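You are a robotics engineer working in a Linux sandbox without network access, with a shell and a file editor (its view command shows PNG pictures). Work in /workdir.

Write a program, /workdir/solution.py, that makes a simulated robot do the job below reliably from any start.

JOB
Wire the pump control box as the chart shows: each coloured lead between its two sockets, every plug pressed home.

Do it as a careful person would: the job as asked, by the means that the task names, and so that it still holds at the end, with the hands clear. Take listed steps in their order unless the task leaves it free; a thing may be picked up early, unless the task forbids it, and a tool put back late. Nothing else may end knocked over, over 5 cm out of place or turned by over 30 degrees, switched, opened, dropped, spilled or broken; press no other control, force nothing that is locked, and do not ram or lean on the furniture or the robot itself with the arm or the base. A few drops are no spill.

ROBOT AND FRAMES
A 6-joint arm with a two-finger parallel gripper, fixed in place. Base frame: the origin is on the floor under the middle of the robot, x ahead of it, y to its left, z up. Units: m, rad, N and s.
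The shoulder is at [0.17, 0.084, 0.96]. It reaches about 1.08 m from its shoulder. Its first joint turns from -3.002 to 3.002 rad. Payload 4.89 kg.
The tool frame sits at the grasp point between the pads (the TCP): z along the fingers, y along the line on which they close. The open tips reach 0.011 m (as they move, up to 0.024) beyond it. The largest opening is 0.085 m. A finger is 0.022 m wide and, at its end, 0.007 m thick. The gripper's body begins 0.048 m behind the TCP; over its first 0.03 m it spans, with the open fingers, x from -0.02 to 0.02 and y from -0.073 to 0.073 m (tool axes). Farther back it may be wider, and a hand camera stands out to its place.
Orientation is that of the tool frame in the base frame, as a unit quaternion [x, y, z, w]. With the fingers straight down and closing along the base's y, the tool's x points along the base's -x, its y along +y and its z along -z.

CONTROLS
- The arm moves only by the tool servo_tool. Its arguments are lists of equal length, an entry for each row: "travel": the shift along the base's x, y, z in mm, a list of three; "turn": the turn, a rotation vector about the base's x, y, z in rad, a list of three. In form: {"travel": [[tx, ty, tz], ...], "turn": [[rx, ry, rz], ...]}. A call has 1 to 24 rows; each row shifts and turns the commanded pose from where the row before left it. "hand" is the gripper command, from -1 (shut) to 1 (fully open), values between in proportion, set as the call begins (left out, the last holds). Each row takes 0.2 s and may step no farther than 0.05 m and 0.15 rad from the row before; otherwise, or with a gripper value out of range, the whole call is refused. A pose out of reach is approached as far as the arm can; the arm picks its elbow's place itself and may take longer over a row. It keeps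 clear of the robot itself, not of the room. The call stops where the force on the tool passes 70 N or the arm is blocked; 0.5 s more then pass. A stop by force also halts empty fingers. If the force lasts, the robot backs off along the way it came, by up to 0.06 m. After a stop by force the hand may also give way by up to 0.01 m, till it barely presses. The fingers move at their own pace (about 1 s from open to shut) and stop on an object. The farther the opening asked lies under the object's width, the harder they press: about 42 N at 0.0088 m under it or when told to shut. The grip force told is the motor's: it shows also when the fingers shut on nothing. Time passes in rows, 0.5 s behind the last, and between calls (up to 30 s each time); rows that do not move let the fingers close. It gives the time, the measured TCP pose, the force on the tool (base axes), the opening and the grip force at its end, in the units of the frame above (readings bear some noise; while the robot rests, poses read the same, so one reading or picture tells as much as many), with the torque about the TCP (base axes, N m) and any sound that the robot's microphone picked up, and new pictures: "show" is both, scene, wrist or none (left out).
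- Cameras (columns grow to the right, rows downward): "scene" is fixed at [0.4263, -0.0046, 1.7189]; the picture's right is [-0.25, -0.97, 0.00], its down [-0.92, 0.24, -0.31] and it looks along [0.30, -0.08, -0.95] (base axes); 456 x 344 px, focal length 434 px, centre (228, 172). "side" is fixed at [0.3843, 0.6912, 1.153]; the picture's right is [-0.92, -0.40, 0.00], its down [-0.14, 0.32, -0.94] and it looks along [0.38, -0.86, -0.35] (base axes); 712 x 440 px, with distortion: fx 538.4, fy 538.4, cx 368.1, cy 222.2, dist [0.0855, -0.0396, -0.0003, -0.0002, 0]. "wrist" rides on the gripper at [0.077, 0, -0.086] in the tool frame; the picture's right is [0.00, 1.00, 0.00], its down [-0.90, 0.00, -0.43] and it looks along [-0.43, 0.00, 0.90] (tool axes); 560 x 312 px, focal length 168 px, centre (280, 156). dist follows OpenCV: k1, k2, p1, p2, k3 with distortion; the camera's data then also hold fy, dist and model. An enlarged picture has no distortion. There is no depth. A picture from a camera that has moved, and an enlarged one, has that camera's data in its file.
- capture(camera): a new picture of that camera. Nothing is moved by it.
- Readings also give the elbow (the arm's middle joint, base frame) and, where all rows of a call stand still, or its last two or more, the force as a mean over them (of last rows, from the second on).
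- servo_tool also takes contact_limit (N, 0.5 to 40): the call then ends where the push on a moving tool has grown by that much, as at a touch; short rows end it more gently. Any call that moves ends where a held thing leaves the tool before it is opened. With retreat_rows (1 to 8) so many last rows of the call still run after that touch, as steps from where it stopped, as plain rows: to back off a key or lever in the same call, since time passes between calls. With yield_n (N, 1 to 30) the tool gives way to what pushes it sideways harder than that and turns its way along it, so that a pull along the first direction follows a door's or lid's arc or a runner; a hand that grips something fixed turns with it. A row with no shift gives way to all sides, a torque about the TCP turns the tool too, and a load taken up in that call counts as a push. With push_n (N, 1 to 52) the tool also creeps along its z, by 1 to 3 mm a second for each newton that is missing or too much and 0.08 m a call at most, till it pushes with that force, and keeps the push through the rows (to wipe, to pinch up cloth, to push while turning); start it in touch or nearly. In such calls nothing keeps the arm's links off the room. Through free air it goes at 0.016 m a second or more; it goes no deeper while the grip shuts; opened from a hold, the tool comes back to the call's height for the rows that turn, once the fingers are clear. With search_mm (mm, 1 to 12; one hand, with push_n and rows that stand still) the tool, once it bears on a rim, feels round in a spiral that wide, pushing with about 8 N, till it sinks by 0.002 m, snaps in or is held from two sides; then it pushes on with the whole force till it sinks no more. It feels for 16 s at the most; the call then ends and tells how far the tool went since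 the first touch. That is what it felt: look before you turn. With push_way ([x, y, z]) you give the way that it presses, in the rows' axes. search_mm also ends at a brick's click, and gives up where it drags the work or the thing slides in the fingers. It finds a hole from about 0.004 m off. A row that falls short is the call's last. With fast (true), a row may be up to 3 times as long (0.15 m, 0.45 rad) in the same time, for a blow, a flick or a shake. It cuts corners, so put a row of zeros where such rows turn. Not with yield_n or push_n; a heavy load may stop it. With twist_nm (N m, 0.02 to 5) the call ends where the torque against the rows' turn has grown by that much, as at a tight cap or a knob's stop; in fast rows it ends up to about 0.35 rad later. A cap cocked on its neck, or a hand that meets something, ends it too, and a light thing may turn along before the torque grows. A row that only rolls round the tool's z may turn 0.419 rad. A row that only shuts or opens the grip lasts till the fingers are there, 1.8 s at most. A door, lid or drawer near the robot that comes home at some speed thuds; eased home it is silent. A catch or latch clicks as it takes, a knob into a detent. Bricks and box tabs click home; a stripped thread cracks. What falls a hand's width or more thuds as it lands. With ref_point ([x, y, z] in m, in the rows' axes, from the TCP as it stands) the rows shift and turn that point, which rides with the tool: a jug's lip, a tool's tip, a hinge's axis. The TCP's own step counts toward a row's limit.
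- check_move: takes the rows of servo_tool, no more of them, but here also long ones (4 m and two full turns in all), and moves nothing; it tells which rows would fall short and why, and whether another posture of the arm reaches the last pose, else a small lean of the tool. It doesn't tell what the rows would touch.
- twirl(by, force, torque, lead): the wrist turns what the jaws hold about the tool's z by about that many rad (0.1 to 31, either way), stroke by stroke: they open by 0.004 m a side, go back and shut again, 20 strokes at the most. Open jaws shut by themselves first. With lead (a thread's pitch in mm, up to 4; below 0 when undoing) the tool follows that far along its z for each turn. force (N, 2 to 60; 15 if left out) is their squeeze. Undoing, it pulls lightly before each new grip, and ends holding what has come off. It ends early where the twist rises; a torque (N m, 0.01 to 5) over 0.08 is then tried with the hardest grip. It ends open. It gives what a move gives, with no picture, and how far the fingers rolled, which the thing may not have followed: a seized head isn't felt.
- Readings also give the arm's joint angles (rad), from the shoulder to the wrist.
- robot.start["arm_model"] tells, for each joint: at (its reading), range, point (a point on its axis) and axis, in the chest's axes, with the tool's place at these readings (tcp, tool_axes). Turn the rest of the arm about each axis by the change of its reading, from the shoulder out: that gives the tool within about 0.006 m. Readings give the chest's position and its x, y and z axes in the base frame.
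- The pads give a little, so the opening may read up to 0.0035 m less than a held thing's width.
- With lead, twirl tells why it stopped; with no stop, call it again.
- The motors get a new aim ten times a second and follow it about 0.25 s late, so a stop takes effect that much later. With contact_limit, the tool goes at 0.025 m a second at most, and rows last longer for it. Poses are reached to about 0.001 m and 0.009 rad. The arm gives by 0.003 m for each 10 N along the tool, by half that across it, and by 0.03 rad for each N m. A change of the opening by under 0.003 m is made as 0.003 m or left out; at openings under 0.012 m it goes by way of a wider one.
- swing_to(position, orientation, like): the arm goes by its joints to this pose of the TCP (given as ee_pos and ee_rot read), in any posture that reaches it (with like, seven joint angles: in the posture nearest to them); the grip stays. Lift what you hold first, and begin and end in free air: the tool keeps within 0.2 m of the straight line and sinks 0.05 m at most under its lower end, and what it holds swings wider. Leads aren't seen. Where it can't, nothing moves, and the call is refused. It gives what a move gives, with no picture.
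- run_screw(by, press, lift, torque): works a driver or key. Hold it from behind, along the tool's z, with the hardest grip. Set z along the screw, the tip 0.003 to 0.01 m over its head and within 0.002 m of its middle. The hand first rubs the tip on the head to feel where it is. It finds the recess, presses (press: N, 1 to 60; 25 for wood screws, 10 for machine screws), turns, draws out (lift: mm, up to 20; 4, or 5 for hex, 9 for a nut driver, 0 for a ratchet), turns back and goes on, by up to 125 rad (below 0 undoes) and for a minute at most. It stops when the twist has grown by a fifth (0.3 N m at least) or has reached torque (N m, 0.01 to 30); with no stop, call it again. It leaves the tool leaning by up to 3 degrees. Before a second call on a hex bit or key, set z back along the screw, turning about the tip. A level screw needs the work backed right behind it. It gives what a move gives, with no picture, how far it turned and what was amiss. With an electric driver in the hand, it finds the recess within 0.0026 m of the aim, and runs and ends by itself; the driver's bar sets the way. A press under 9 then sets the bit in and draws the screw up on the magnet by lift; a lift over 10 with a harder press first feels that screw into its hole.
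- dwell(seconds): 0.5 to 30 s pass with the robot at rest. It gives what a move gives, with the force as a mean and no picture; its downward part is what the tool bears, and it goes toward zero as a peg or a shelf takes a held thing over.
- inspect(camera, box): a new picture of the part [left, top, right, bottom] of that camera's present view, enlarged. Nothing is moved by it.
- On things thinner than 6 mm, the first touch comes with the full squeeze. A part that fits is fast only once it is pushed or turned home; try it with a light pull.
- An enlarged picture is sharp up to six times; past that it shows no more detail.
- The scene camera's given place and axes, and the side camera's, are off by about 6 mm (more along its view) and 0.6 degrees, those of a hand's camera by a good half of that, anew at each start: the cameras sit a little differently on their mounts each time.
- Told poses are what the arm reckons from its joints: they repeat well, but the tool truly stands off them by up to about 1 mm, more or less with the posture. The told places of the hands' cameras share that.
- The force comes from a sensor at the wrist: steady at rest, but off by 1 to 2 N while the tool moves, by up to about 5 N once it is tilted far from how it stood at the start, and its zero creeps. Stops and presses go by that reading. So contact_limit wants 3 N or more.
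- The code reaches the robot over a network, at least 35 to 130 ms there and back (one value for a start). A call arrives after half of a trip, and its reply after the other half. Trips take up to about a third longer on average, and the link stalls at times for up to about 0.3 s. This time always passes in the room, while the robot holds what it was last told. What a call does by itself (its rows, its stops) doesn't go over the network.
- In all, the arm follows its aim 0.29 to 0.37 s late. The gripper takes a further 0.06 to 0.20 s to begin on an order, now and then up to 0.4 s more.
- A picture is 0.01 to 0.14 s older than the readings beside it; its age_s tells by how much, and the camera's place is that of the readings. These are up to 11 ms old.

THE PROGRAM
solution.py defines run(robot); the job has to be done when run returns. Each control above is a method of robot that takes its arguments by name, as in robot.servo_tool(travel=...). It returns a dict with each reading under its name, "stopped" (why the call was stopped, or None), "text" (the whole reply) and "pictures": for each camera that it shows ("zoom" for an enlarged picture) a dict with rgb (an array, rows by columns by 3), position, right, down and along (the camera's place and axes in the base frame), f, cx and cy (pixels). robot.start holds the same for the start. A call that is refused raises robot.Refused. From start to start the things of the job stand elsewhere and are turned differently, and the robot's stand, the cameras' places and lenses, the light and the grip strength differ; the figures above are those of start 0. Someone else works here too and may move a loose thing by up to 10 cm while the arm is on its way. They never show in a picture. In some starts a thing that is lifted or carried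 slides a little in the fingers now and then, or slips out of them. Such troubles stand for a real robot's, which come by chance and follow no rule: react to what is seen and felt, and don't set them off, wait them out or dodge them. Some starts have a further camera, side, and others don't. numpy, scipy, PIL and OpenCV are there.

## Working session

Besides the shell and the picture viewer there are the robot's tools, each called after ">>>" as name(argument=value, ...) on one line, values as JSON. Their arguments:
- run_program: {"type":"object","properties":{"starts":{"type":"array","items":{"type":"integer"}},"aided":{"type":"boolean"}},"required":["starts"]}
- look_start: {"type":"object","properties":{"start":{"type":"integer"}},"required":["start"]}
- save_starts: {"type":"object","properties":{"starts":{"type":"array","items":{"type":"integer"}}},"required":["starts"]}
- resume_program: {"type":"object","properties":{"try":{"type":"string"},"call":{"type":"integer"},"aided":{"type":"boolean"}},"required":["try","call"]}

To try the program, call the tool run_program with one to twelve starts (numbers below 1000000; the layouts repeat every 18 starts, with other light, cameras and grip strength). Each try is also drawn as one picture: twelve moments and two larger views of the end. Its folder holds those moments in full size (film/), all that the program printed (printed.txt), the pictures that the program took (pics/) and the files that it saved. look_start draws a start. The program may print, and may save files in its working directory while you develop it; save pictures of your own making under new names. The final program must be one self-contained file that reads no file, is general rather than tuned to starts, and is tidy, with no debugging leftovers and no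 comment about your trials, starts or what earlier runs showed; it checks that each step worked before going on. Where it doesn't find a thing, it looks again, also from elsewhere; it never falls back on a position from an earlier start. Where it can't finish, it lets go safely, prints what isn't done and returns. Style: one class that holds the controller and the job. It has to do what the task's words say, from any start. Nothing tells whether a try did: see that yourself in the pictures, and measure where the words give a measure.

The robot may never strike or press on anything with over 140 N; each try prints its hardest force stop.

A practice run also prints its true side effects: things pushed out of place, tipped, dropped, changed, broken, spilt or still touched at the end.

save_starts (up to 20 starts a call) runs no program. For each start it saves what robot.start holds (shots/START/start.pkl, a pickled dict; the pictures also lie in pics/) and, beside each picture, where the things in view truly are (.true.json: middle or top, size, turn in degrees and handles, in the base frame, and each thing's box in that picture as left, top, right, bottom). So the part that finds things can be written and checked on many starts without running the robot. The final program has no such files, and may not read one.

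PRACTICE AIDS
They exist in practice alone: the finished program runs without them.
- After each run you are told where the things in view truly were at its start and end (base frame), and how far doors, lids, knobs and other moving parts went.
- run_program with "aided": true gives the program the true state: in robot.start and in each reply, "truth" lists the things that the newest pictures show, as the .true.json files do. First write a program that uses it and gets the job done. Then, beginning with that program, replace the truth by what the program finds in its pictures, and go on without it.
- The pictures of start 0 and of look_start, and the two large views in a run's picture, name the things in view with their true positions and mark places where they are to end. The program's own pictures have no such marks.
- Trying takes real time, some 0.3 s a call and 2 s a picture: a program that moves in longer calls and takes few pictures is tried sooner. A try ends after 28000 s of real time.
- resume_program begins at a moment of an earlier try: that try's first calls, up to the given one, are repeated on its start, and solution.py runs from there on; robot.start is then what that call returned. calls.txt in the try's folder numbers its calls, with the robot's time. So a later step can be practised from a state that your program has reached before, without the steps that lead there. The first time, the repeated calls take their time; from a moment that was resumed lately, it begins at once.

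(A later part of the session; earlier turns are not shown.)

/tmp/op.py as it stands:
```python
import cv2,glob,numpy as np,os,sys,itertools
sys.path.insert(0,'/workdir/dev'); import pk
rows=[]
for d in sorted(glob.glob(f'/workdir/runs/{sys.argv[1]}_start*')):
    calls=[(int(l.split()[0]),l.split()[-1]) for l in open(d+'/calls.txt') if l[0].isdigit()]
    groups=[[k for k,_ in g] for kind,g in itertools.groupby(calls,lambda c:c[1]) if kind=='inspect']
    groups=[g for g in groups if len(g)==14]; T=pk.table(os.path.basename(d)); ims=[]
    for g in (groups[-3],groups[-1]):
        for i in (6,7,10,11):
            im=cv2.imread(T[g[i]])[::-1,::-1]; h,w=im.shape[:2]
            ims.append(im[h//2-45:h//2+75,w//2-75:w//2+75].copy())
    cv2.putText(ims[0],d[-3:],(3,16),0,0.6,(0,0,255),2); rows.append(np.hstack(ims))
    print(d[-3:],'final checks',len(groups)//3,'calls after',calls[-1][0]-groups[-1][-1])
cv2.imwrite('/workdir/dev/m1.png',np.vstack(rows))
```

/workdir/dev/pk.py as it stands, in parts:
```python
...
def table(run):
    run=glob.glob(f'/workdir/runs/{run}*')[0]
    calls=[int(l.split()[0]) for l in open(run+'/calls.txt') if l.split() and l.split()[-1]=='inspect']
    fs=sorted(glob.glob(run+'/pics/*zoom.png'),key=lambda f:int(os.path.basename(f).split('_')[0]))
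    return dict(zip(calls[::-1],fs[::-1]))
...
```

```bash
cd /workdir && python3 /tmp/op.py 063 && cat runs/063_start215/printed.txt && cmp dev/job.py solution.py && echo same
```

```text
209 final checks 1 calls after 7
210 final checks 1 calls after 1
211 final checks 1 calls after 7
212 final checks 1 calls after 1
213 final checks 1 calls after 7
214 final checks 1 calls after 1
215 final checks 1 calls after 1
216 final checks 1 calls after 1
217 final checks 1 calls after 1
All leads are wired as the chart shows.
same
```

View /workdir/dev/m1.png

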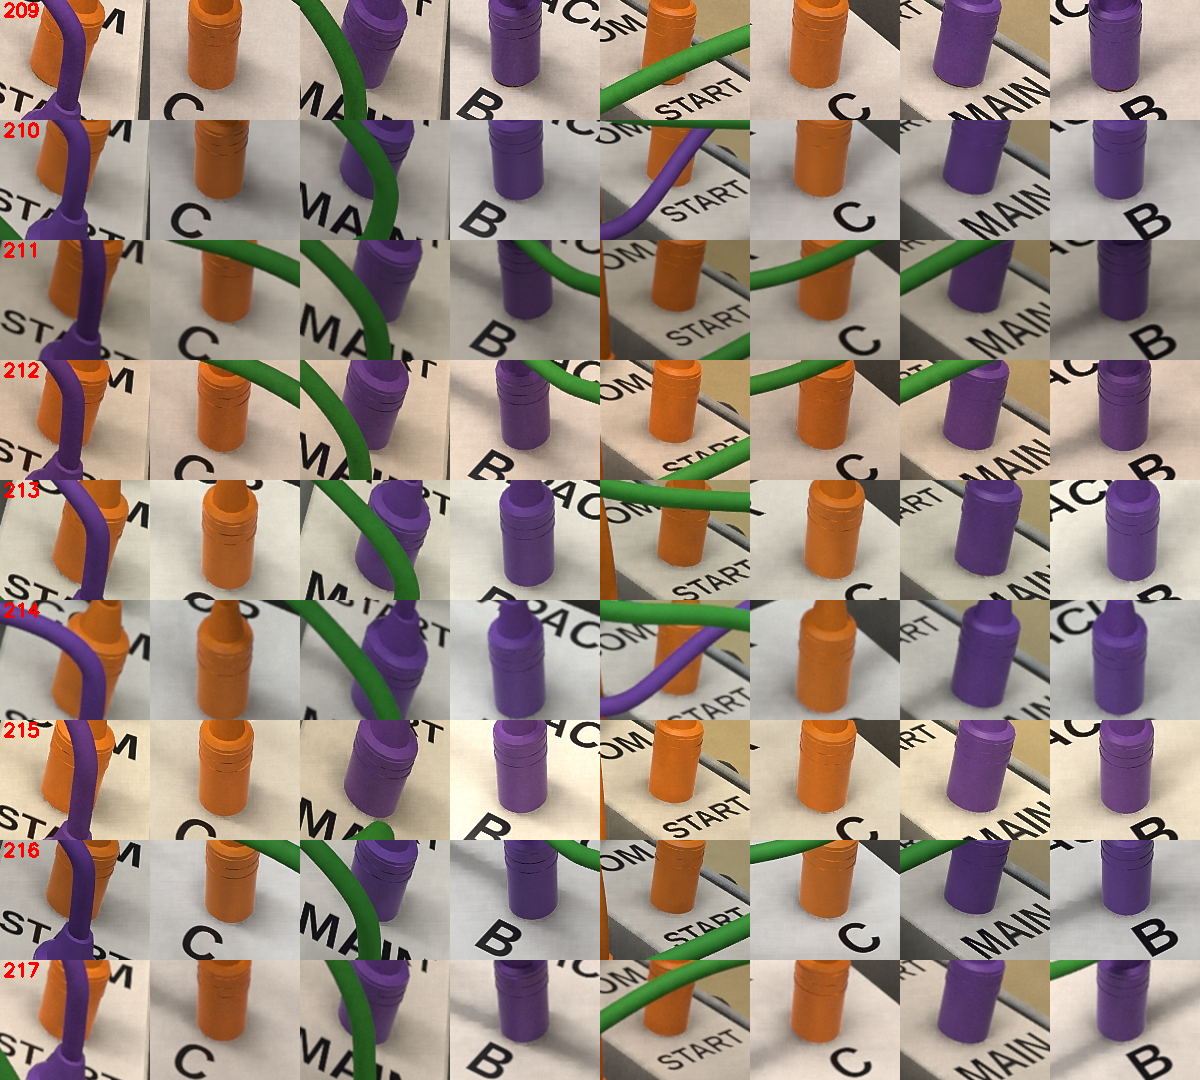

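View /workdir/runs/063_start215/film.png

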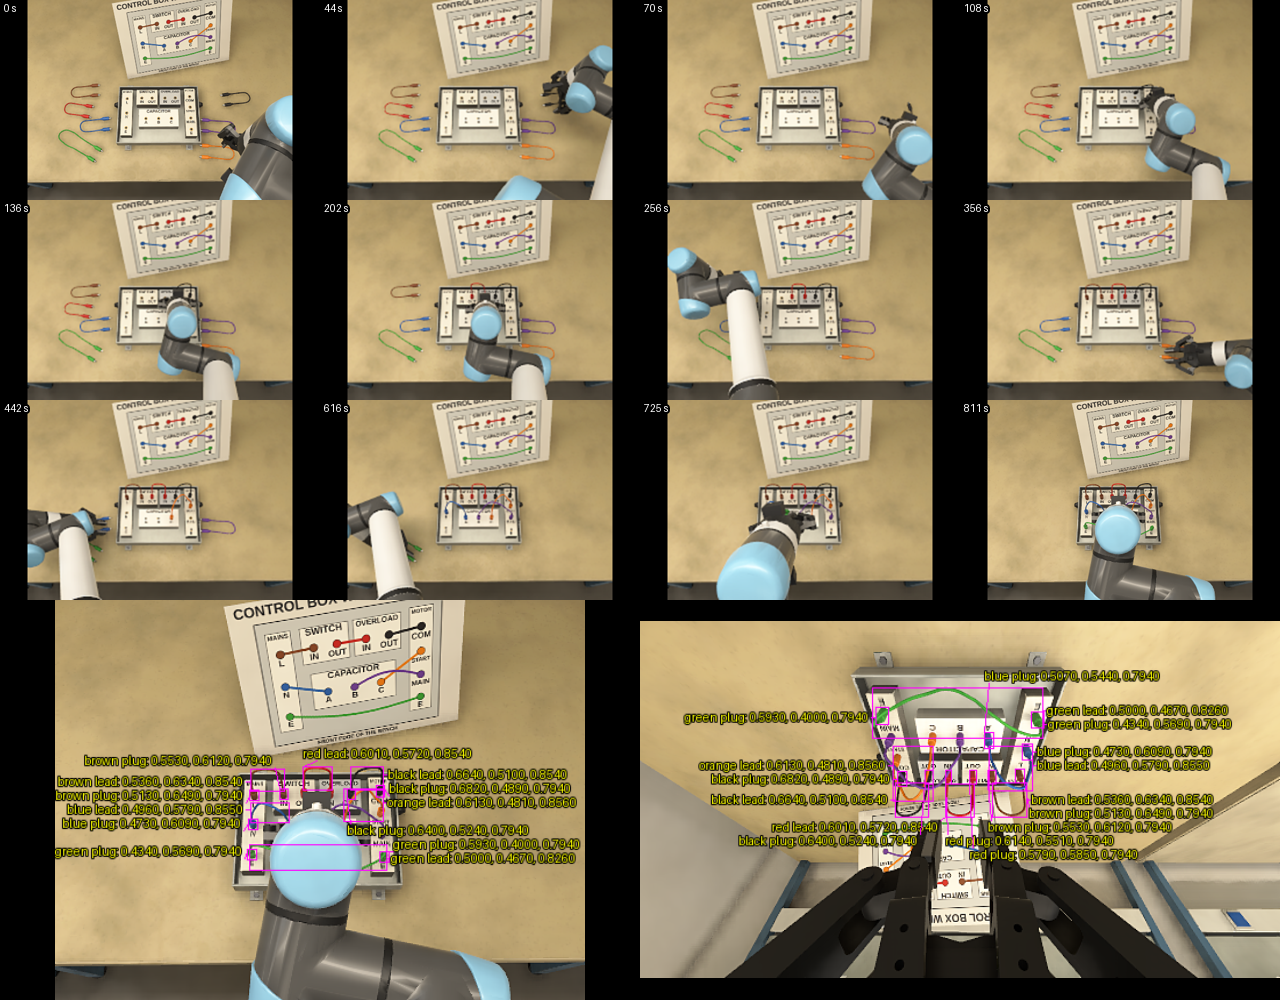

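```bash
cd /workdir && ls runs/063_start215 && head -30 runs/063_start215/calls.txt && grep -n "def " solution.py
```

```text
calls.txt
film
film.png
pics
printed.txt
solution.py
1 1.6 s servo_tool
2 4.0 s servo_tool
3 4.1 s inspect
4 6.2 s servo_tool
5 6.3 s inspect
6 8.9 s servo_tool
7 9.0 s inspect
8 11.3 s servo_tool
9 11.4 s inspect
10 13.2 s servo_tool
11 13.2 s inspect
12 15.8 s servo_tool
13 15.9 s inspect
14 18.7 s servo_tool
15 18.8 s inspect
16 18.9 s inspect
17 21.3 s servo_tool
18 21.4 s inspect
19 23.7 s servo_tool
20 23.8 s inspect
21 23.9 s inspect
22 35.7 s servo_tool
23 35.8 s inspect
24 38.0 s servo_tool
25 38.0 s inspect
26 44.3 s servo_tool
27 46.0 s servo_tool
28 46.1 s inspect
29 48.0 s servo_tool
30 49.1 s servo_tool
54:def unit(v):
59:def spin(vector):
63:def frame(z, x):
70:def project(view, points):
75:def sample(image, pixels):
82:def in_view(view, pixels, margin=0):
87:def mounted(view, mount):
93:def plane_grid(origin, axes, half, step):
99:def block_of_points(low, high, step):
103:def peaks(score, threshold, size, most):
110:def ring_score(view, grid, step):
121:def find_ring(view, point, reach):
134:def find_dots(view, origin, axes):
144:def match_layout(points, tolerance, scales):
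162:def tint_distance(rgb, reference):
171:def with_colour(view, colour, white):
189:def bare_bench(views, white):
198:def covered(view, *solids):
206:def finger_corners(opening):
214:def plug_outline():
226:def outline_pixels(view, shoulder, axis, offsets):
242:def colour_at(view, pixels):
246:def plug_score(view, shoulder, axis, margin):
254:def score_of(views, plug):
258:def plug_edges(view, plug, reach):
273:def fit_plug(views, plug, placing):
275:    def moved(x):
280:    def misfit(x):
295:def shows_gap(view, socket):
306:def directions(count, lowest):
322:def middle(plug):
327:def tip(plug):
332:def distinct(found):
341:def depth_in_colour(view, points):
348:def lead_points(views, points):
355:def thinned(points, step):
360:def straight_pieces(points):
370:def find_plugs(views, points, placing):
392:def hand_balls(opening):
405:def balls_at(points, radius):
409:def plug_balls(plug):
414:def cable_balls(a, b):
421:def grasp_pose(grasp):
430:def partner_side(grasp, plugs):
435:def way_off(side):
440:def upright_pose(held, point, side):
446:def laid_pose(held, plug):
452:def twist(grasp, lean):
457:def shortfall(value, wanted):
462:def cheapest(options):
467:def in_hand(pose, plug):
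473:def hold_depth(held):
478:def slid(held, degrees):
484:def in_room(pose, held):
489:def shifted(pose, by):
493:def view_pose(point, side, elevation, distance):
503:    def __init__(self, robot):
526:    def measure_arm(self, start):
538:    def pose(self):
541:    def note(self, reply):
547:    def wrist(self, p, z):
555:    def roll(self, pose):
561:    def slack(self, pose):
570:    def rows(self, poses, step=0.04):
588:    def servo(self, poses, step=0.04, **options):
600:    def stay(self, rows=1, **options):
603:    def press(self, socket, force):
610:    def ease_off(self):
616:    def grip(self, opening):
620:    def let_hang(self):
627:    def box_axes(self):
631:    def front(self):
635:    def bench(self):
638:    def sockets(self, box=None):
642:    def distance_to_fixtures(self, points):
655:    def home(self, socket):
659:    def standing_plugs(self):
662:    def arches(self):
667:    def wrist_balls(self, pose):
672:    def body(self, pose, opening, held=None):
679:    def gap(balls, others):
684:    def clearance(self, balls):
689:    def headroom(self, balls):
693:    def wrist_room(self, pose):
696:    def within_reach(self, pose):
704:    def route_cost(self, route):
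715:    def travel(self, goal, heights=(0, 0.08, 0.14, 0.2), step=0.04):
727:    def picture(self, point, half):
743:    def colour_view(self, view, colour):
746:    def round_from_front(self, degrees):
749:    def spot_box(self, view, near):
763:    def find_box(self):
778:    def calibrate(self):
788:    def fit_rings(self, views, reach):
798:        def misfit(x):
808:    def spot_chart(self, view, near):
824:    def read_chart(self):
845:    def over_box(self, points):
849:    def survey(self):
875:    def bare(self, points):
883:    def vacate(self, colour):
888:    def by_seated(self, points, within):
893:    def stuck(self, plug):
897:    def has_room(self, points):
902:    def settle(self, views, plug):
912:    def face(self, point, turn, elevation):
921:    def look_from(self, point, turn, elevation, half):
925:    def look_at(self, colour, point, elevations):
940:    def searches(self, colour):
954:    def locate(self, colour, most):
968:    def leads_beside(self, colour, plugs, views):
976:    def own_cable(self, colour, plugs):
981:    def cable_pieces(self, colour, point):
991:    def partner(self, colour):
995:        def in_reach(points):
1013:    def rise(self, views, colour, socket):
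1030:    def drop(self, colour):
1035:    def usual_hang(self, colour, side, R):
1041:    def grasps(self, plug, pitches, depths=(0.0057,), radius=RADIUS):
1063:    def times_tried(self, points, within):
1067:    def insertions(self, socket, held):
1080:    def standing_room(self, long):
1098:    def first_endings(self, held, colour, hang):
1118:    def second_endings(self, held, socket, first):
1124:    def choose_grasp(self, colour, plugs):
1139:    def places(self, drop):
1157:    def holds(self):
1160:    def take(self, colour, grasp, views):
1172:    def close_on(self, grasp):
1190:    def let_go(self, side):
1200:    def put_down(self):
1206:    def lift(self, height):
1211:    def lay_down(self, colour, side):
1224:    def fish_out(self, colour):
1242:    def seat(self, socket, lean):
1262:    def push_home(self, socket):
1273:    def carry_to_box(self, colour):
1280:    def seat_first(self, colour, side, from_bench):
1304:    def seat_second(self, colour, grasp):
1321:    def advance(self, colour):
1344:    def free_socket(self, colour, socket):
1350:    def press_again(self, colour, socket, rise, views):
1364:    def check(self, colours, sights=((-25, 30), (25, 30))):
1388:    def is_wired(self, colour):
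1391:    def in_doubt(self, colour):
1394:    def wire(self, colour):
1405:    def work(self):
1421:    def withdraw(self):
1428:    def run(self):
1439:def run(robot):
```

```bash
cd /workdir && sed -n 1,140p solution.py
```

```text
"""Wires the pump control box as its chart shows, guided by the wrist camera and by touch."""
from collections import namedtuple
from itertools import product, takewhile
from statistics import median_low

import cv2
import numpy as np
from scipy.optimize import least_squares
from scipy.spatial.transform import Rotation

UP = np.array([0.0, 0.0, 1.0])

# The box, in mm from the middle of its socket tops: towards its back, towards its left.
SOCKETS = {
    "mains L": (51, 116), "mains N": (-5, 116), "mains E": (-61, 116),
    "switch IN": (53, 62), "switch OUT": (53, 24), "overload IN": (53, -24), "overload OUT": (53, -62),
    "motor COM": (58, -116), "motor START": (16, -116), "motor MAIN": (-26, -116), "motor E": (-68, -116),
    "capacitor A": (-27, 46), "capacitor B": (-27, 0), "capacitor C": (-27, -46)}
LAYOUT = np.array([(*place, 0) for place in SOCKETS.values()]) / 1000
# Its solid parts as front, back, right, left and top: five socket blocks, then walls, glands and feet.
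PARTS = np.array([
    (-87, 87, 96, 136, 0), (26, 87, 4, 82, 0), (26, 87, -82, -4, 0), (-57, 8, -71, 71, 0), (-94, 90, -136, -96, 0),
    (-113, 105, 146, 150, -8), (-113, 105, -150, -146, -8), (-113, -109, -150, 150, -8), (101, 105, -150, 150, -8),
    (23, 47, 150, 168, -10), (23, 47, -168, -150, -10), (-113, 105, -150, 150, -38),
    (-133, 125, 98, 122, -36), (-133, 125, -122, -98, -36)]) / 1000
BOX_HEIGHT = 0.042
CHART_TILT, CHART_SCALE = np.radians(60), 1.135

# A plug is told by its shoulder, where the pin leaves the body, and its axis from there to the cable.
Plug = namedtuple("Plug", "shoulder axis")
# A grasp: the side of the plug that the hand is on, the angle in degrees from the fingers to the pin,
# how far the pads reach beyond the plug's axis, and the radius of what they close on.
Grasp = namedtuple("Grasp", "plug side pitch depth radius")
PIN, BODY, RADIUS = 0.0095, 0.024, 0.0065
CABLE = 0.0022  # its radius
SPREAD = 0.042  # between the plugs of a lead at rest
LONG = 0.08  # a lead whose plug hangs lower than this reaches from a socket down to the bench
COLOURS = {
    "brown": (0.49, 0.30, 0.21), "red": (0.64, 0.18, 0.18), "orange": (0.58, 0.32, 0.10),
    "green": (0.22, 0.55, 0.23), "blue": (0.15, 0.29, 0.56), "purple": (0.32, 0.20, 0.48),
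    "black": (0.333, 0.333, 0.334)}
SURE = 0.7  # a score that only a real plug reaches
BENCH_TINTS = ((0.37, 0.35, 0.28), (0.40, 0.36, 0.24), (0.47, 0.38, 0.15))

# The hand, in tool axes.
EYE = np.array([0.077, 0, -0.086])
EYE_AXES = np.array([[0, -0.9026, -0.4305], [1, 0, 0], [0, -0.4305, 0.9026]])
PAD_CORNER = np.array([-0.011, 0, 0.024])
NO_BALLS = np.zeros((0, 4))
WIDE, AJAR, SHUT = 0.085, 0.025, 0.0
GIVE = 0.0003  # of the arm, in m for each N


def unit(v):
    v = np.asarray(v, float)
    return v / (np.linalg.norm(v, axis=-1, keepdims=True) + 1e-12)


def spin(vector):
    return Rotation.from_rotvec(vector).as_matrix()


def frame(z, x):
    """Axes with this z, and an x as near to the given one as can be."""
    z = unit(z)
    x = unit(x - z * np.dot(x, z))
    return np.column_stack([x, np.cross(z, x), z])


def project(view, points):
    d = (points - view["eye"]) @ view["axes"]
    return view["centre"] + view["f"] * d[..., :2] / np.maximum(d[..., 2:], 1e-3)


def sample(image, pixels):
    flat = pixels.reshape(-1, 2).astype(np.float32)
    grid = np.pad(flat, ((0, 256 - len(flat) % 256), (0, 0))).reshape(-1, 256, 2)
    values = cv2.remap(image, grid, None, cv2.INTER_LINEAR, borderMode=cv2.BORDER_REPLICATE)
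    return values.reshape(-1, *image.shape[2:])[:len(flat)].reshape(*pixels.shape[:-1], *image.shape[2:])


def in_view(view, pixels, margin=0):
    height, width = view["rgb"].shape[:2]
    return np.all((pixels >= margin) & (pixels <= np.array([width, height]) - 1 - margin), axis=-1)


def mounted(view, mount):
    """The view with the camera's told place corrected by a shift and a turn in its own axes."""
    eye, axes = view["told"]
    return dict(view, eye=eye + axes @ mount[:3], axes=axes @ spin(mount[3:]))


def plane_grid(origin, axes, half, step):
    """Rows and columns of points in the plane of the first two axes."""
    a, b = (np.arange(-round(h / step), round(h / step) + 1) * step for h in np.broadcast_to(half, 2))
    return origin + a[:, None, None] * axes[:, 0] + b[None, :, None] * axes[:, 1]


def block_of_points(low, high, step):
    return np.stack(np.meshgrid(*(np.arange(a, b, step) for a, b in zip(low, high))), -1).reshape(-1, 3)


def peaks(score, threshold, size, most):
    """The rows and columns of the highest local maxima."""
    rows, cols = np.nonzero((score >= cv2.dilate(score, np.ones((size, size)))) & (score > threshold))
    order = np.argsort(-score[rows, cols])[:most]
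    return rows[order], cols[order]


def ring_score(view, grid, step):
    """How much each point of a level grid looks like the middle of a socket's brass ring."""
    pixels = project(view, grid)
    rgb = sample(view["rgb"], pixels)
    yellow = (rgb[..., :2].mean(-1) - rgb[..., 2]) / (rgb.mean(-1) + 40)
    n = round(0.008 / step)
    r = np.hypot(*np.mgrid[-n:n + 1, -n:n + 1]) * step
    ring = np.clip((0.001 - abs(r - 0.005)) / max(step, 0.0005) + 0.5, 0, 1).astype(np.float32)
    return np.pad(cv2.matchTemplate(yellow, ring, cv2.TM_CCOEFF_NORMED), n) * in_view(view, pixels, 8)


def find_ring(view, point, reach):
    """The middle of the ring within reach of the point and level with it, or None."""
    step = 0.00025
    grid = plane_grid(point, np.eye(3), reach + 0.008, step)
    score = ring_score(view, grid, step)
    r, c = np.unravel_index(np.argmax(score), score.shape)
    if score[r, c] < 0.5 or score[r - 1:r + 2, c - 1:c + 2].min() <= 0:
        return None
    offset = [0.5 * (a - b) / (a - 2 * score[r, c] + b - 1e-9) * step
              for a, b in (score[[r - 1, r + 1], c], score[r, [c - 1, c + 1]])]
    return grid[r, c] + [*offset, 0]


def find_dots(view, origin, axes):
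    """The middles of the printed dots on a sheet in the given plane."""
    grid = plane_grid(origin, axes, (0.25, 0.36), 0.001)
    pixels = project(view, grid)
    ink = np.log(sample(view["rgb"], pixels).min(-1) + 25)
    dot = np.clip(np.hypot(*np.mgrid[-13:14, -13:14]) - 7, 0, 1).astype(np.float32)
    score = np.pad(cv2.matchTemplate(ink, dot, cv2.TM_CCOEFF_NORMED), 13) * in_view(view, pixels, 5)
```

```bash
cd /workdir && sed -n 1150,1440p solution.py
```

```text
                if all(self.slack(shifted(pose, 0.05 * UP)) > 0.04 and self.wrist_room(pose) > 0.012
                       and self.clearance(self.body(pose, AJAR)) > 0.012 for pose in poses):
                    effort = np.linalg.norm(spot - now.shoulder) / 0.2 + 0.5 * (1 - axis @ now.axis)
                    yield 40 * share + effort + self.times_tried(spot, 0.05), plug

    # Handling

    def holds(self):
        return self.held_radius * 2 - 0.0035 < self.state["opening"] < self.held_radius * 2 + 0.0025

    def take(self, colour, grasp, views):
        """Grips the plug, if a last look finds it still there."""
        pose, way = grasp_pose(grasp), way_off(grasp.side)
        if self.travel(shifted(pose, 0.035 * way)):
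            self.grip(AJAR)
            view = self.colour_view(self.picture(middle(grasp.plug), 0.03), colour)
            plug = self.settle(views + [view], grasp.plug)
            if score_of([view], plug) > 0.35 and self.close_on(grasp._replace(plug=plug)):
                return True
        self.tried += [pose[0], middle(grasp.plug)]
        return False

    def close_on(self, grasp):
        """Shuts the fingers on a plug or cable, less deeply where something beside it is in their way."""
        pose, self.held_radius = grasp_pose(grasp), grasp.radius
        if self.servo([shifted(pose, 0.01 * way_off(grasp.side))], contact_limit=7):
            self.servo([pose], contact_limit=7)
        while hold_depth(in_hand(self.pose, grasp.plug)) > 0.0012:
            self.held = in_hand(self.pose, grasp.plug)
            self.grip(SHUT)
            if self.holds():
                return True
            if self.state["opening"] < grasp.radius:
                break
            self.grip(AJAR)
            if not self.servo([shifted(self.pose, 0.0035 * grasp.side)], contact_limit=5):
                break
        self.let_go(grasp.side)
        return False

    def let_go(self, side):
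        """Opens and backs off to that side; a cable that catches is stripped off along the fingers."""
        self.grip(AJAR)
        self.held = None
        for _ in range(3):
            if self.servo([self.within_reach(shifted(self.pose, 0.045 * way_off(side)))], contact_limit=5):
                return
            back = self.pose[0] - 0.01 * way_off(side), self.pose[1]
            self.servo([back, shifted(back, -0.03 * back[1][:, 2])], contact_limit=5)

    def put_down(self):
        """Lowers what is still held till it rests on something, and lets go."""
        if self.holds():
            self.servo([shifted(self.pose, (self.bench - self.pose[0][2]) * UP)], contact_limit=4)
        self.let_go(unit(-self.pose[1][:, 2] * [1, 1, 0.1]))

    def lift(self, height):
        """Raises the hand, straight up at first; tells whether it still holds the lead."""
        way = [shifted(self.pose, 0.012 * UP), self.within_reach(shifted(self.pose, height * UP))]
        return self.servo(way) and self.holds()

    def lay_down(self, colour, side):
        """Lays the held lead on a free part of the bench, its other plug first and off to that side."""
        drop = self.drop(colour)
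        plug = cheapest(self.places(drop)) if self.holds() else None
        if plug is not None and self.lift(0.08):
            pose = laid_pose(self.held, plug)
            above = shifted(pose, (drop + 0.07) * UP + (0.04 + 0.4 * drop) * plug.axis + 0.05 * side * pose[1][:, 1])
            if self.travel(self.within_reach(above), drop + np.array([0.07, 0.13, 0.19])):
                self.servo([shifted(pose, 0.012 * UP)], 0.02)
                self.loose[colour] = [(1, plug)]
                self.tried.append(plug.shoulder)
        self.put_down()

    def fish_out(self, colour):
        """Lifts a lead gently by its cable and lays it on the bench; tells whether there was a clear way to."""
        point = ([middle(plug) for _, plug in self.loose[colour]] + [self.box[:3]])[0]
        pieces = self.cable_pieces(colour, point)
        grasp = cheapest(option for piece in pieces for option in self.grasps(piece, (90, 60), (0.005, 0.002), CABLE))
        if grasp is None:
            return False
        self.tried.append(grasp_pose(grasp)[0])
        if self.travel(shifted(grasp_pose(grasp), 0.035 * way_off(grasp.side))):
            self.grip(AJAR)
            if not self.close_on(grasp):
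                return True
            if self.servo([self.within_reach(shifted(self.pose, (self.drop(colour) + 0.05) * UP))], contact_limit=5):
                self.lay_down(colour, 0)
            else:
                self.put_down()
        return True

    def seat(self, socket, lean):
        """Presses the held plug into the socket, allowing for a slide if it misses; lets go once it snaps home."""
        for slide, shift in ((0, 0), (12, 0), (16, 0.002), (-11, 0)):
            home = upright_pose(slid(self.held, slide), self.sockets()[socket] - shift * lean, lean)
            if slide and (self.slack(home) < 0 or self.clearance(self.body(home, AJAR)) < 0):
                continue
            over = shifted(home, (PIN + 0.003) * UP)
            self.servo([shifted(over, (self.pose[0] - over[0]) * UP), over], 0.015, contact_limit=8)
            if not self.holds():
                break
            in_hole = self.push_home(socket)
            if socket in self.latched:
                self.seated.add(socket)
                self.let_go(lean)
                return True
            self.servo([shifted(self.pose, (max(0, over[0][2] - self.pose[0][2]) + 0.004) * UP)])
            if in_hole:
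                break
        return False

    def push_home(self, socket):
        """Pushes ever harder, hardest only on a plug that has begun to sink; tells whether it had."""
        self.press(socket, 8)
        touched = self.pose[0][2]
        self.press(socket, 22)
        sank = touched - self.pose[0][2] > 0.002
        if sank:
            self.press(socket, 30)
        self.ease_off()
        return sank

    def carry_to_box(self, colour):
        """Brings the held lead before the box, high enough to hang free."""
        height = self.drop(colour) + 0.12
        point = self.sockets()[list(self.wiring[colour])].mean(0)
        point += (0.15 - (point - self.box[:3]) @ self.front) * self.front + height * UP
        return self.lift(0.07) and self.travel(upright_pose(self.held, point, self.front), (height, height + 0.05))

    def seat_first(self, colour, side, from_bench):
        """Stands the lead's hanging plug on a flat spot, where it can be taken next, and seats the held one."""
        partner = self.partner(colour)
        if partner is not None:
            hang = tip(partner) - tip(in_room(self.pose, self.held))
        elif from_bench:
            hang = self.usual_hang(colour, side, self.pose[1])
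        else:
            return False
        hang = hang @ self.pose[1]
        ending = cheapest((cost, rest) for cost, *rest in self.first_endings(self.held, colour, hang))
        if ending is None or not self.holds():
            return False
        socket, lean, spot = ending
        over = upright_pose(self.held, self.sockets()[socket] + (PIN + 0.006) * UP, lean)
        touching = upright_pose(self.held, spot - over[1] @ hang + PIN * UP, lean)
        if not self.travel(shifted(touching, (self.pose[0] - touching[0]) * UP), (0,)):
            return False
        self.let_hang()
        self.tried.append(spot)
        self.loose[colour] = [(0, Plug(spot + PIN * UP, UP))]
        landing = shifted(touching, max(-0.01 if self.drop(colour) > LONG else -0.03, over[0][2] - touching[0][2]) * UP)
        return self.servo([landing], 0.015) and self.travel(over, (0,), 0.008) and self.seat(socket, lean)

    def seat_second(self, colour, grasp):
        """Seats the lead's second plug, or else puts it back where it was taken, for a better grip."""
        socket, first = sorted(self.wiring[colour], key=self.seated.__contains__)
        endings = self.second_endings(self.held, socket, first)
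        lean = cheapest((cost + twist(grasp, lean), lean) for cost, lean in endings)
        if lean is not None and self.lift(0.014):
            lifted, heights = self.pose, (0, 0.05, 0.08)
            self.loose[colour] = [(0, self.home(socket))]
            over = upright_pose(self.held, self.sockets()[socket] + 0.022 * UP, lean)
            if self.travel(over, heights) and self.seat(socket, lean):
                return
            if self.holds() and self.travel(lifted, heights):
                self.loose[colour] = [(0, grasp.plug)]
        self.put_down()

    # The job

    def advance(self, colour):
        """One step with a lead: seats a plug, or else lays the lead flat where that can be done."""
        seated = self.seated.intersection(self.wiring[colour])
        plugs, views = self.locate(colour, 2 - len(seated))
        plugs = [plug for plug in plugs if self.stuck(plug)] or plugs
        grasp = self.choose_grasp(colour, plugs)
        if seated:
            if grasp is None:
                self.free_socket(colour, seated.pop())
            elif self.take(colour, grasp, views):
                self.seat_second(colour, grasp)
            return
        steep = (option for plug in plugs for option in self.grasps(plug, (75, 90, 60, 105, 120), (0.0057, 0.002)))
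        ready, grasp = grasp is not None, grasp or cheapest(steep)
        if grasp is None:
            self.brush_cables |= not self.fish_out(colour)
        elif self.take(colour, grasp, views):
            side = partner_side(grasp, plugs)
            self.vacate(colour)
            ready &= hold_depth(self.held) > 0.0035
            if not (ready and self.carry_to_box(colour) and self.seat_first(colour, side, not self.stuck(grasp.plug))):
                self.lay_down(colour, side)

    def free_socket(self, colour, socket):
        """Counts the socket's plug as loose, so that it is sought there and taken anew."""
        self.seated.remove(socket)
        self.latched.discard(socket)
        self.loose[colour] = [(0, self.home(socket))]

    def press_again(self, colour, socket, rise, views):
        """Presses home a plug that stands out of its socket; for a slight gap, only if no cable is in the way."""
        self.free_socket(colour, socket)
        self.neighbours, self.brush_cables = NO_BALLS, rise > 0.002
        options = self.grasps(Plug(self.sockets()[socket] + rise * UP, UP), (35, 45))
        grasp = cheapest((cost + twist(grasp, self.front), grasp) for cost, grasp in options)
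        if grasp is not None and self.take(colour, grasp, [self.colour_view(view, colour) for view in views]):
            for force in (8, 22, 30):
                self.press(socket, force)
            self.ease_off()
            self.let_go(grasp.side)
            self.pressed_again.add(socket)
        self.seated.add(socket)

    def check(self, colours, sights=((-25, 30), (25, 30))):
        """Looks whether the leads' plugs are home and sees to those that are not; tells whether all were."""
        points = self.sockets() + 0.01 * UP
        centre = points[[socket for colour in colours for socket in self.wiring[colour]]].mean(0)
        views = {(colour, socket): [] for colour in colours for socket in self.wiring[colour] if socket in self.seated}
        for turn, elevation in sights:
            self.face(centre, turn, elevation)
            for colour, socket in views:
                views[colour, socket].append(self.picture(points[socket], 0.04))
        sound = True
        for colour, socket in views:
            rises = self.rise(views[colour, socket], colour, socket) or [np.inf]
            if median_low(rises) > 0:
                close = [self.look_from(self.sockets()[socket], turn, 48, 0.04) for turn in (-45, 10, 45)]
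                rise = median_low(self.rise(close, colour, socket) or rises)
                if rise > 0.005:
                    self.free_socket(colour, socket)
                elif rise > 0:
                    self.press_again(colour, socket, rise, close)
                sound &= rise == 0
        if sound:
            self.latched.update(socket for _, socket in views)
        return sound

    def is_wired(self, colour):
        return self.seated.issuperset(self.wiring[colour])

    def in_doubt(self, colour):
        return not self.latched.issuperset(self.seated.intersection(self.wiring[colour]))

    def wire(self, colour):
        """Works on a lead till both its plugs are seen to be home, for a limited number of steps."""
        self.tried, self.brush_cables = [], False
        for step in range(12):
            self.brush_cables |= step >= 7
            if not self.is_wired(colour):
                self.advance(colour)
            elif self.check([colour] + [other for other in self.wiring if other != colour and self.in_doubt(other)]):
                self.loose.pop(colour, None)
                return

    def work(self):
        """Wires the leads from the back of the box to its front, so that the hand has a free way to each."""
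        self.find_box()
        self.read_chart()
        self.calibrate()
        self.survey()
        order = sorted(self.wiring, key=lambda colour: -LAYOUT[list(self.wiring[colour]), 0].sum())
        turns = [colour for colour in order for _ in range(3)]
        for _ in range(4):
            while due := [colour for colour in turns if not self.is_wired(colour)]:
                turns.remove(due[0])
                self.wire(due[0])
            if self.check(order, ((30, 40), (0, 50), (-30, 40))) and len(self.seated) == len(SOCKETS):
                return
        raise RuntimeError("not every plug was seen to be home")

    def withdraw(self):
        """Lets go of anything held and takes the hand well clear of the box."""
        if self.held is not None:
            self.put_down()
        if self.box is not None:
            self.travel(self.within_reach(view_pose(self.box[:3], self.front, 55, 0.36)))

    def run(self):
        try:
            self.work()
            print("All leads are wired as the chart shows.")
        except (RuntimeError, self.robot.Refused) as trouble:
            empty = [name for socket, name in enumerate(SOCKETS) if socket not in self.seated]
            print(f"Not done: {trouble}. Sockets without their plug: {', '.join(empty) or 'none'}.")
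        finally:
            self.withdraw()


def run(robot):
    BoxWiring(robot).run()
```

```bash
cd /workdir && cat > /tmp/seq.py <<'E'
import glob,sys,itertools
for run in ('062','063'):
  for d in sorted(glob.glob(f'/workdir/runs/{run}_start*')):
    calls=[(int(l.split()[0]),float(l.split()[1]),l.split()[3]) for l in open(d+'/calls.txt') if l[0].isdigit()]
    s=''
    for kind,g in itertools.groupby(calls,lambda c:c[2]):
        g=list(g)
        if kind=='servo_tool' and len(g)>=4: s+=f' {len(g)}@{g[0][1]:.0f}'
        elif kind not in('servo_tool','inspect'): s+=f' [{kind}]'
    print(d[-3:],len(calls),s)
E
python3 /tmp/seq.py; tail -3 runs/063_start215/calls.txt; ls runs/063_start215/pics | wc -l
```

```text
200 506  10@45 5@75 [dwell] [dwell] 11@96 14@120 10@155 5@186 [dwell] [dwell] 17@208 5@252 [dwell] [dwell] 11@274 14@298 10@334 5@366 [dwell] [dwell] 11@388 14@411 5@446 [dwell] [dwell] 10@469 13@494 5@530 [dwell] [dwell] 12@552 14@578 6@615 [dwell] [dwell] 10@639 13@666 6@705 [dwell] [dwell] 11@731 13@761
201 442  10@47 5@80 [dwell] [dwell] 10@102 14@128 5@164 [dwell] [dwell] 11@186 13@210 5@247 [dwell] [dwell] 10@270 13@294 5@330 [dwell] [dwell] 10@353 13@378 5@415 [dwell] [dwell] 11@437 13@462 5@502 [dwell] [dwell] 16@527 13@563 6@601 [dwell] [dwell] 11@627 12@657
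202 437  10@46 5@76 [dwell] [dwell] 11@97 13@121 5@156 [dwell] [dwell] 10@177 13@199 5@234 [dwell] [dwell] 11@256 13@280 5@315 [dwell] [dwell] 10@337 13@360 5@396 [dwell] [dwell] 11@417 13@442 5@477 [dwell] [dwell] 11@500 13@528 6@564 [dwell] [dwell] 11@589 12@618
203 474  10@49 5@82 [dwell] [dwell] 11@104 13@129 5@165 [dwell] [dwell] 11@187 14@211 10@247 6@280 [dwell] [dwell] 11@304 14@328 10@366 5@398 [dwell] [dwell] 10@420 14@444 5@482 [dwell] [dwell] 11@505 14@530 5@566 [dwell] [dwell] [dwell] 10@597 13@624 6@661 [dwell] [dwell] 12@687 13@719
204 486  10@45 5@76 [dwell] [dwell] 10@98 13@120 5@154 [dwell] [dwell] 11@175 14@199 5@236 [dwell] [dwell] 11@258 14@282 5@316 [dwell] [dwell] 10@339 14@363 5@400 [dwell] [dwell] 32@422 5@490 [dwell] [dwell] 10@512 13@535 5@570 [dwell] [dwell] 9@593 14@619 6@655 [dwell] [dwell] 11@681 13@710
205 481  10@48 5@80 [dwell] [dwell] 11@102 14@126 10@163 5@194 [dwell] [dwell] 11@216 14@241 10@277 5@311 [dwell] [dwell] 11@334 14@358 5@398 [dwell] [dwell] 11@421 13@447 5@484 [dwell] [dwell] 11@507 14@533 6@573 [dwell] [dwell] 15@598 13@634 6@672 [dwell] [dwell] 11@698 14@730
206 416  5@47 [dwell] [dwell] 10@68 14@90 5@127 [dwell] [dwell] 11@148 14@171 5@206 [dwell] [dwell] 11@227 13@251 5@286 [dwell] [dwell] 10@308 13@334 5@370 [dwell] [dwell] 10@391 13@414 5@450 [dwell] [dwell] 10@473 13@499 6@535 [dwell] [dwell] 10@560 13@588
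207 430  5@47 [dwell] [dwell] 10@69 14@92 5@129 [dwell] [dwell] 11@151 14@176 10@211 5@244 [dwell] [dwell] 11@266 13@291 5@327 [dwell] [dwell] 10@350 13@375 5@411 [dwell] [dwell] 10@433 14@457 5@495 [dwell] [dwell] 9@519 13@546 6@583 [dwell] [dwell] 9@609 13@638
208 433  5@45 [dwell] [dwell] 11@66 13@91 5@128 [dwell] [dwell] 10@149 14@173 10@207 6@241 [dwell] [dwell] 11@264 14@288 5@325 [dwell] [dwell] 10@348 13@372 5@409 [dwell] [dwell] 11@431 13@455 5@493 [dwell] [dwell] 10@518 13@545 6@583 [dwell] [dwell] 11@609 12@639
209 444  4@50 5@68 [dwell] [dwell] 10@89 13@112 5@147 [dwell] [dwell] 10@168 13@191 10@226 5@259 [dwell] [dwell] 11@280 14@305 5@341 [dwell] [dwell] 10@364 13@388 5@423 [dwell] [dwell] 10@445 13@468 5@502 [dwell] [dwell] 9@526 13@551 6@586 [dwell] [dwell] 11@611 13@640
210 417  5@50 [dwell] [dwell] 11@72 14@97 5@137 [dwell] [dwell] 10@159 14@184 5@220 [dwell] [dwell] 11@242 14@268 5@307 [dwell] [dwell] 10@331 13@356 5@393 [dwell] [dwell] 10@414 13@439 6@477 [dwell] [dwell] 9@502 13@529 6@569 [dwell] [dwell] 11@596 12@626
211 464  10@47 5@80 [dwell] [dwell] 11@101 14@125 5@163 [dwell] [dwell] 11@185 13@210 5@245 [dwell] [dwell] 11@267 14@291 5@327 [dwell] [dwell] 10@350 14@375 10@410 6@443 [dwell] [dwell] 16@466 14@499 5@535 [dwell] [dwell] 11@559 13@587 6@625 [dwell] [dwell] 11@650 13@680
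212 461  10@49 5@80 [dwell] [dwell] 11@102 14@126 5@163 [dwell] [dwell] 11@184 14@208 4@245 10@263 5@297 [dwell] [dwell] 11@319 14@343 5@379 [dwell] [dwell] 10@402 14@427 5@462 [dwell] [dwell] 10@484 14@508 5@546 [dwell] [dwell] 10@569 13@595 6@633 [dwell] [dwell] 12@659 13@691
213 420  5@48 [dwell] [dwell] 10@69 13@93 5@130 [dwell] [dwell] 10@152 13@176 5@212 [dwell] [dwell] 10@234 14@258 5@296 [dwell] [dwell] 10@320 13@345 5@381 [dwell] [dwell] 10@403 13@428 5@463 [dwell] [dwell] 10@487 13@514 6@552 [dwell] [dwell] 11@579 13@609
214 417  5@49 [dwell] [dwell] 11@70 13@94 5@132 [dwell] [dwell] 10@154 14@178 5@215 [dwell] [dwell] 11@236 14@261 5@299 [dwell] [dwell] 10@323 13@350 5@385 [dwell] [dwell] 10@407 14@431 5@468 [dwell] [dwell] 10@492 13@519 6@554 [dwell] [dwell] 11@580 12@609
215 494  10@48 5@79 [dwell] [dwell] 10@100 13@124 5@159 [dwell] [dwell] 10@181 14@204 10@240 6@272 [dwell] [dwell] 11@295 14@320 5@356 [dwell] [dwell] 10@379 14@404 5@442 [dwell] [dwell] 11@465 13@489 5@524 [dwell] [dwell] 11@548 13@577 6@614 [dwell] [dwell] 29@640 6@716 [dwell] [dwell] 10@742 13@771
216 419  5@49 [dwell] [dwell] 10@70 14@97 5@134 [dwell] [dwell] 11@156 14@180 5@217 [dwell] [dwell] 11@239 14@264 5@300 [dwell] [dwell] 10@323 14@349 5@387 [dwell] [dwell] 10@409 13@434 5@470 [dwell] [dwell] 10@494 13@521 6@558 [dwell] [dwell] 11@584 13@615
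217 441  5@52 [dwell] [dwell] 10@74 14@99 5@136 [dwell] [dwell] 11@158 14@185 10@226 5@261 [dwell] [dwell] 11@284 14@309 5@348 [dwell] [dwell] 17@372 13@412 5@451 [dwell] [dwell] 10@474 14@499 5@537 [dwell] [dwell] 11@562 13@592 6@632 [dwell] [dwell] 11@659 12@691
492 805.5 s inspect
493 805.5 s inspect
494 811.2 s servo_tool
302
```

```bash
cd /workdir && cat dev/pk.py; cat > /tmp/win.py <<'E'
import cv2,sys,numpy as np
sys.path.insert(0,'/workdir/dev'); import pk
def sheet(d,t0,t1,out):
    calls=[(int(l.split()[0]),float(l.split()[1]),l.split()[3]) for l in open(f'/workdir/runs/{d}/calls.txt') if l[0].isdigit()]
    T=pk.table(d); ims=[]
    print(d,' '.join(f'{k}:{t:.0f}{n[0]}' for k,t,n in calls if t0<=t<=t1))
    for k,t,n in calls:
        if t0<=t<=t1 and k in T:
            im=cv2.imread(T[k])[::-1,::-1]; im=cv2.resize(im,(320,int(320*im.shape[0]/im.shape[1])))
            c=np.zeros((260,320,3),np.uint8); c[:min(260,im.shape[0])]=im[:260]
            cv2.putText(c,f'{k} {t:.0f}s',(3,16),0,0.6,(0,0,255),2); ims.append(c)
    while len(ims)%4: ims.append(np.zeros_like(ims[0]))
    cv2.imwrite(out,np.vstack([np.hstack(ims[i:i+4]) for i in range(0,len(ims),4)]))
sheet('063_start215',595,745,'/workdir/dev/m2.png')
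sheet('062_start204',385,515,'/workdir/dev/m3.png')
E
python3 /tmp/win.py
```

```text
# pk.py run cols scale call numbers...  -> montage of the inspect pictures of these calls
import sys,glob,os
sys.path.insert(0,'/workdir/dev')
import cv2,numpy as np
def table(run):
    run=glob.glob(f'/workdir/runs/{run}*')[0]
    calls=[int(l.split()[0]) for l in open(run+'/calls.txt') if l.split() and l.split()[-1]=='inspect']
    fs=sorted(glob.glob(run+'/pics/*zoom.png'),key=lambda f:int(os.path.basename(f).split('_')[0]))
    return dict(zip(calls[::-1],fs[::-1]))
if __name__=='__main__':
    T=table(sys.argv[1]); cols=int(sys.argv[2]); sc=float(sys.argv[3]); want=[]
    for a in sys.argv[4:]:
        lo,hi=(a.split('-')*2)[:2]; want+=[k for k in sorted(T) if int(lo)<=k<=int(hi)]
    ims=[]
    for k in want:
        im=cv2.resize(cv2.imread(T[k])[::-1,::-1],(int(560*sc),int(312*sc)),interpolation=cv2.INTER_AREA); cv2.putText(im,str(k),(3,16),0,0.6,(0,255,255),2); ims.append(im)
    ims+=[ims[0]*0]*(-len(ims)%cols)
    cv2.imwrite('/workdir/dev/m1.png',np.vstack([np.hstack(ims[i:i+cols]) for i in range(0,len(ims),cols)]))
063_start215 347:596s 348:597s 349:598i 350:598i 351:600s 352:600i 353:600i 354:603s 355:603i 356:605s 357:606i 358:612s 359:612i 360:614s 361:615s 362:616s 363:618s 364:623s 365:624s 366:628d 367:628i 368:629i 369:632s 370:636d 371:640s 372:645s 373:647s 374:648s 375:650s 376:652s 377:653s 378:654s 379:655s 380:657s 381:659s 382:661s 383:662s 384:663s 385:664s 386:666s 387:668s 388:670s 389:671s 390:672s 391:673s 392:682s 393:688s 394:690s 395:695s 396:696s 397:698s 398:700s 399:705s 400:705i 401:707s 402:707i 403:714s 404:714i 405:716s 406:717s 407:718s 408:720s 409:725s 410:727s 411:730d 412:730i 413:731i 414:735s 415:739d 416:742s
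062_start204 239:388s 240:388i 241:390s 242:390i 243:398s 244:398i 245:400s 246:401s 247:402s 248:404s 249:409s 250:412d 251:412i 252:413i 253:415s 254:419d 255:422s 256:423s 257:424s 258:427s 259:429s 260:430s 261:431s 262:432s 263:434s 264:437s 265:438s 266:438s 267:439s 268:440s 269:443s 270:445s 271:446s 272:447s 273:448s 274:449s 275:452s 276:454s 277:455s 278:456s 279:456s 280:463s 281:469s 282:471s 283:472s 284:473s 285:476s 286:480s 287:480i 288:482s 289:482i 290:488s 291:488i 292:490s 293:492s 294:493s 295:494s 296:500s 297:503d 298:503i 299:504i 300:506s 301:509d 302:512s 303:514s
```

View /workdir/dev/m2.png

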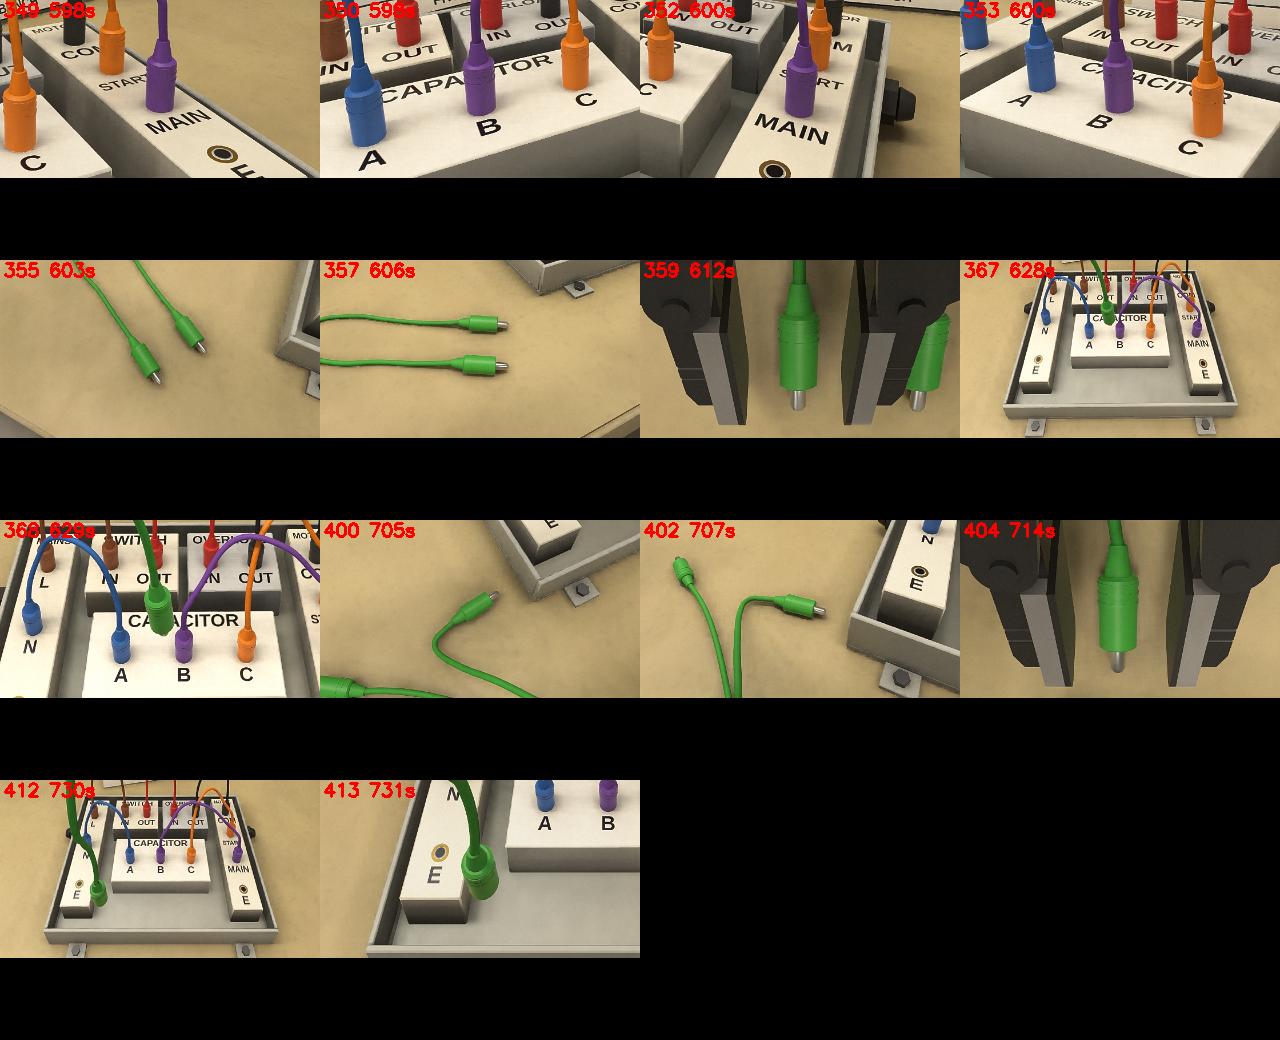

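View /workdir/dev/m3.png

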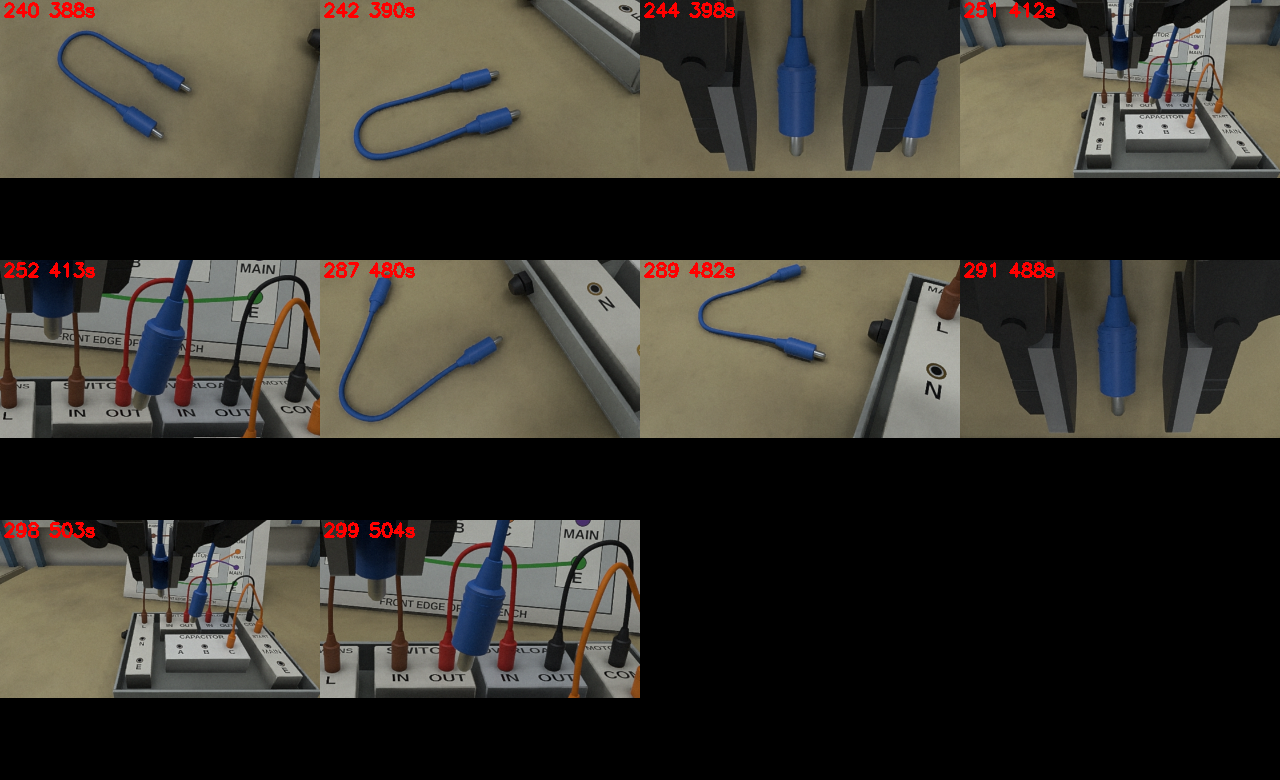

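```bash
cd /workdir && sed -i '/^sheet(/d' /tmp/win.py && echo "sheet('062_start200',172,300,'/workdir/dev/m2.png')" >> /tmp/win.py && python3 /tmp/win.py && cmp dev/job.py solution.py && grep -nE "open\(|import os|import sys|truth|print\(" solution.py
```

```text
062_start200 104:176s 105:176i 106:178s 107:178i 108:184s 109:184i 110:186s 111:187s 112:189s 113:190s 114:195s 115:199d 116:199i 117:200i 118:202s 119:205d 120:208s 121:209s 122:210s 123:213s 124:215s 125:217s 126:218s 127:219s 128:220s 129:221s 130:225s 131:230s 132:232s 133:234s 134:235s 135:237s 136:242s 137:242i 138:244s 139:244i 140:250s 141:250i 142:252s 143:254s 144:255s 145:256s 146:262s 147:265d 148:265i 149:266i 150:268s 151:272d 152:274s 153:276s 154:277s 155:279s 156:282s 157:283s 158:284s 159:284s 160:286s 161:288s 162:290s 163:290i 164:292s 165:292i 166:296s 167:296i 168:298s 169:300s
1431:            print("All leads are wired as the chart shows.")
1434:            print(f"Not done: {trouble}. Sockets without their plug: {', '.join(empty) or 'none'}.")
```

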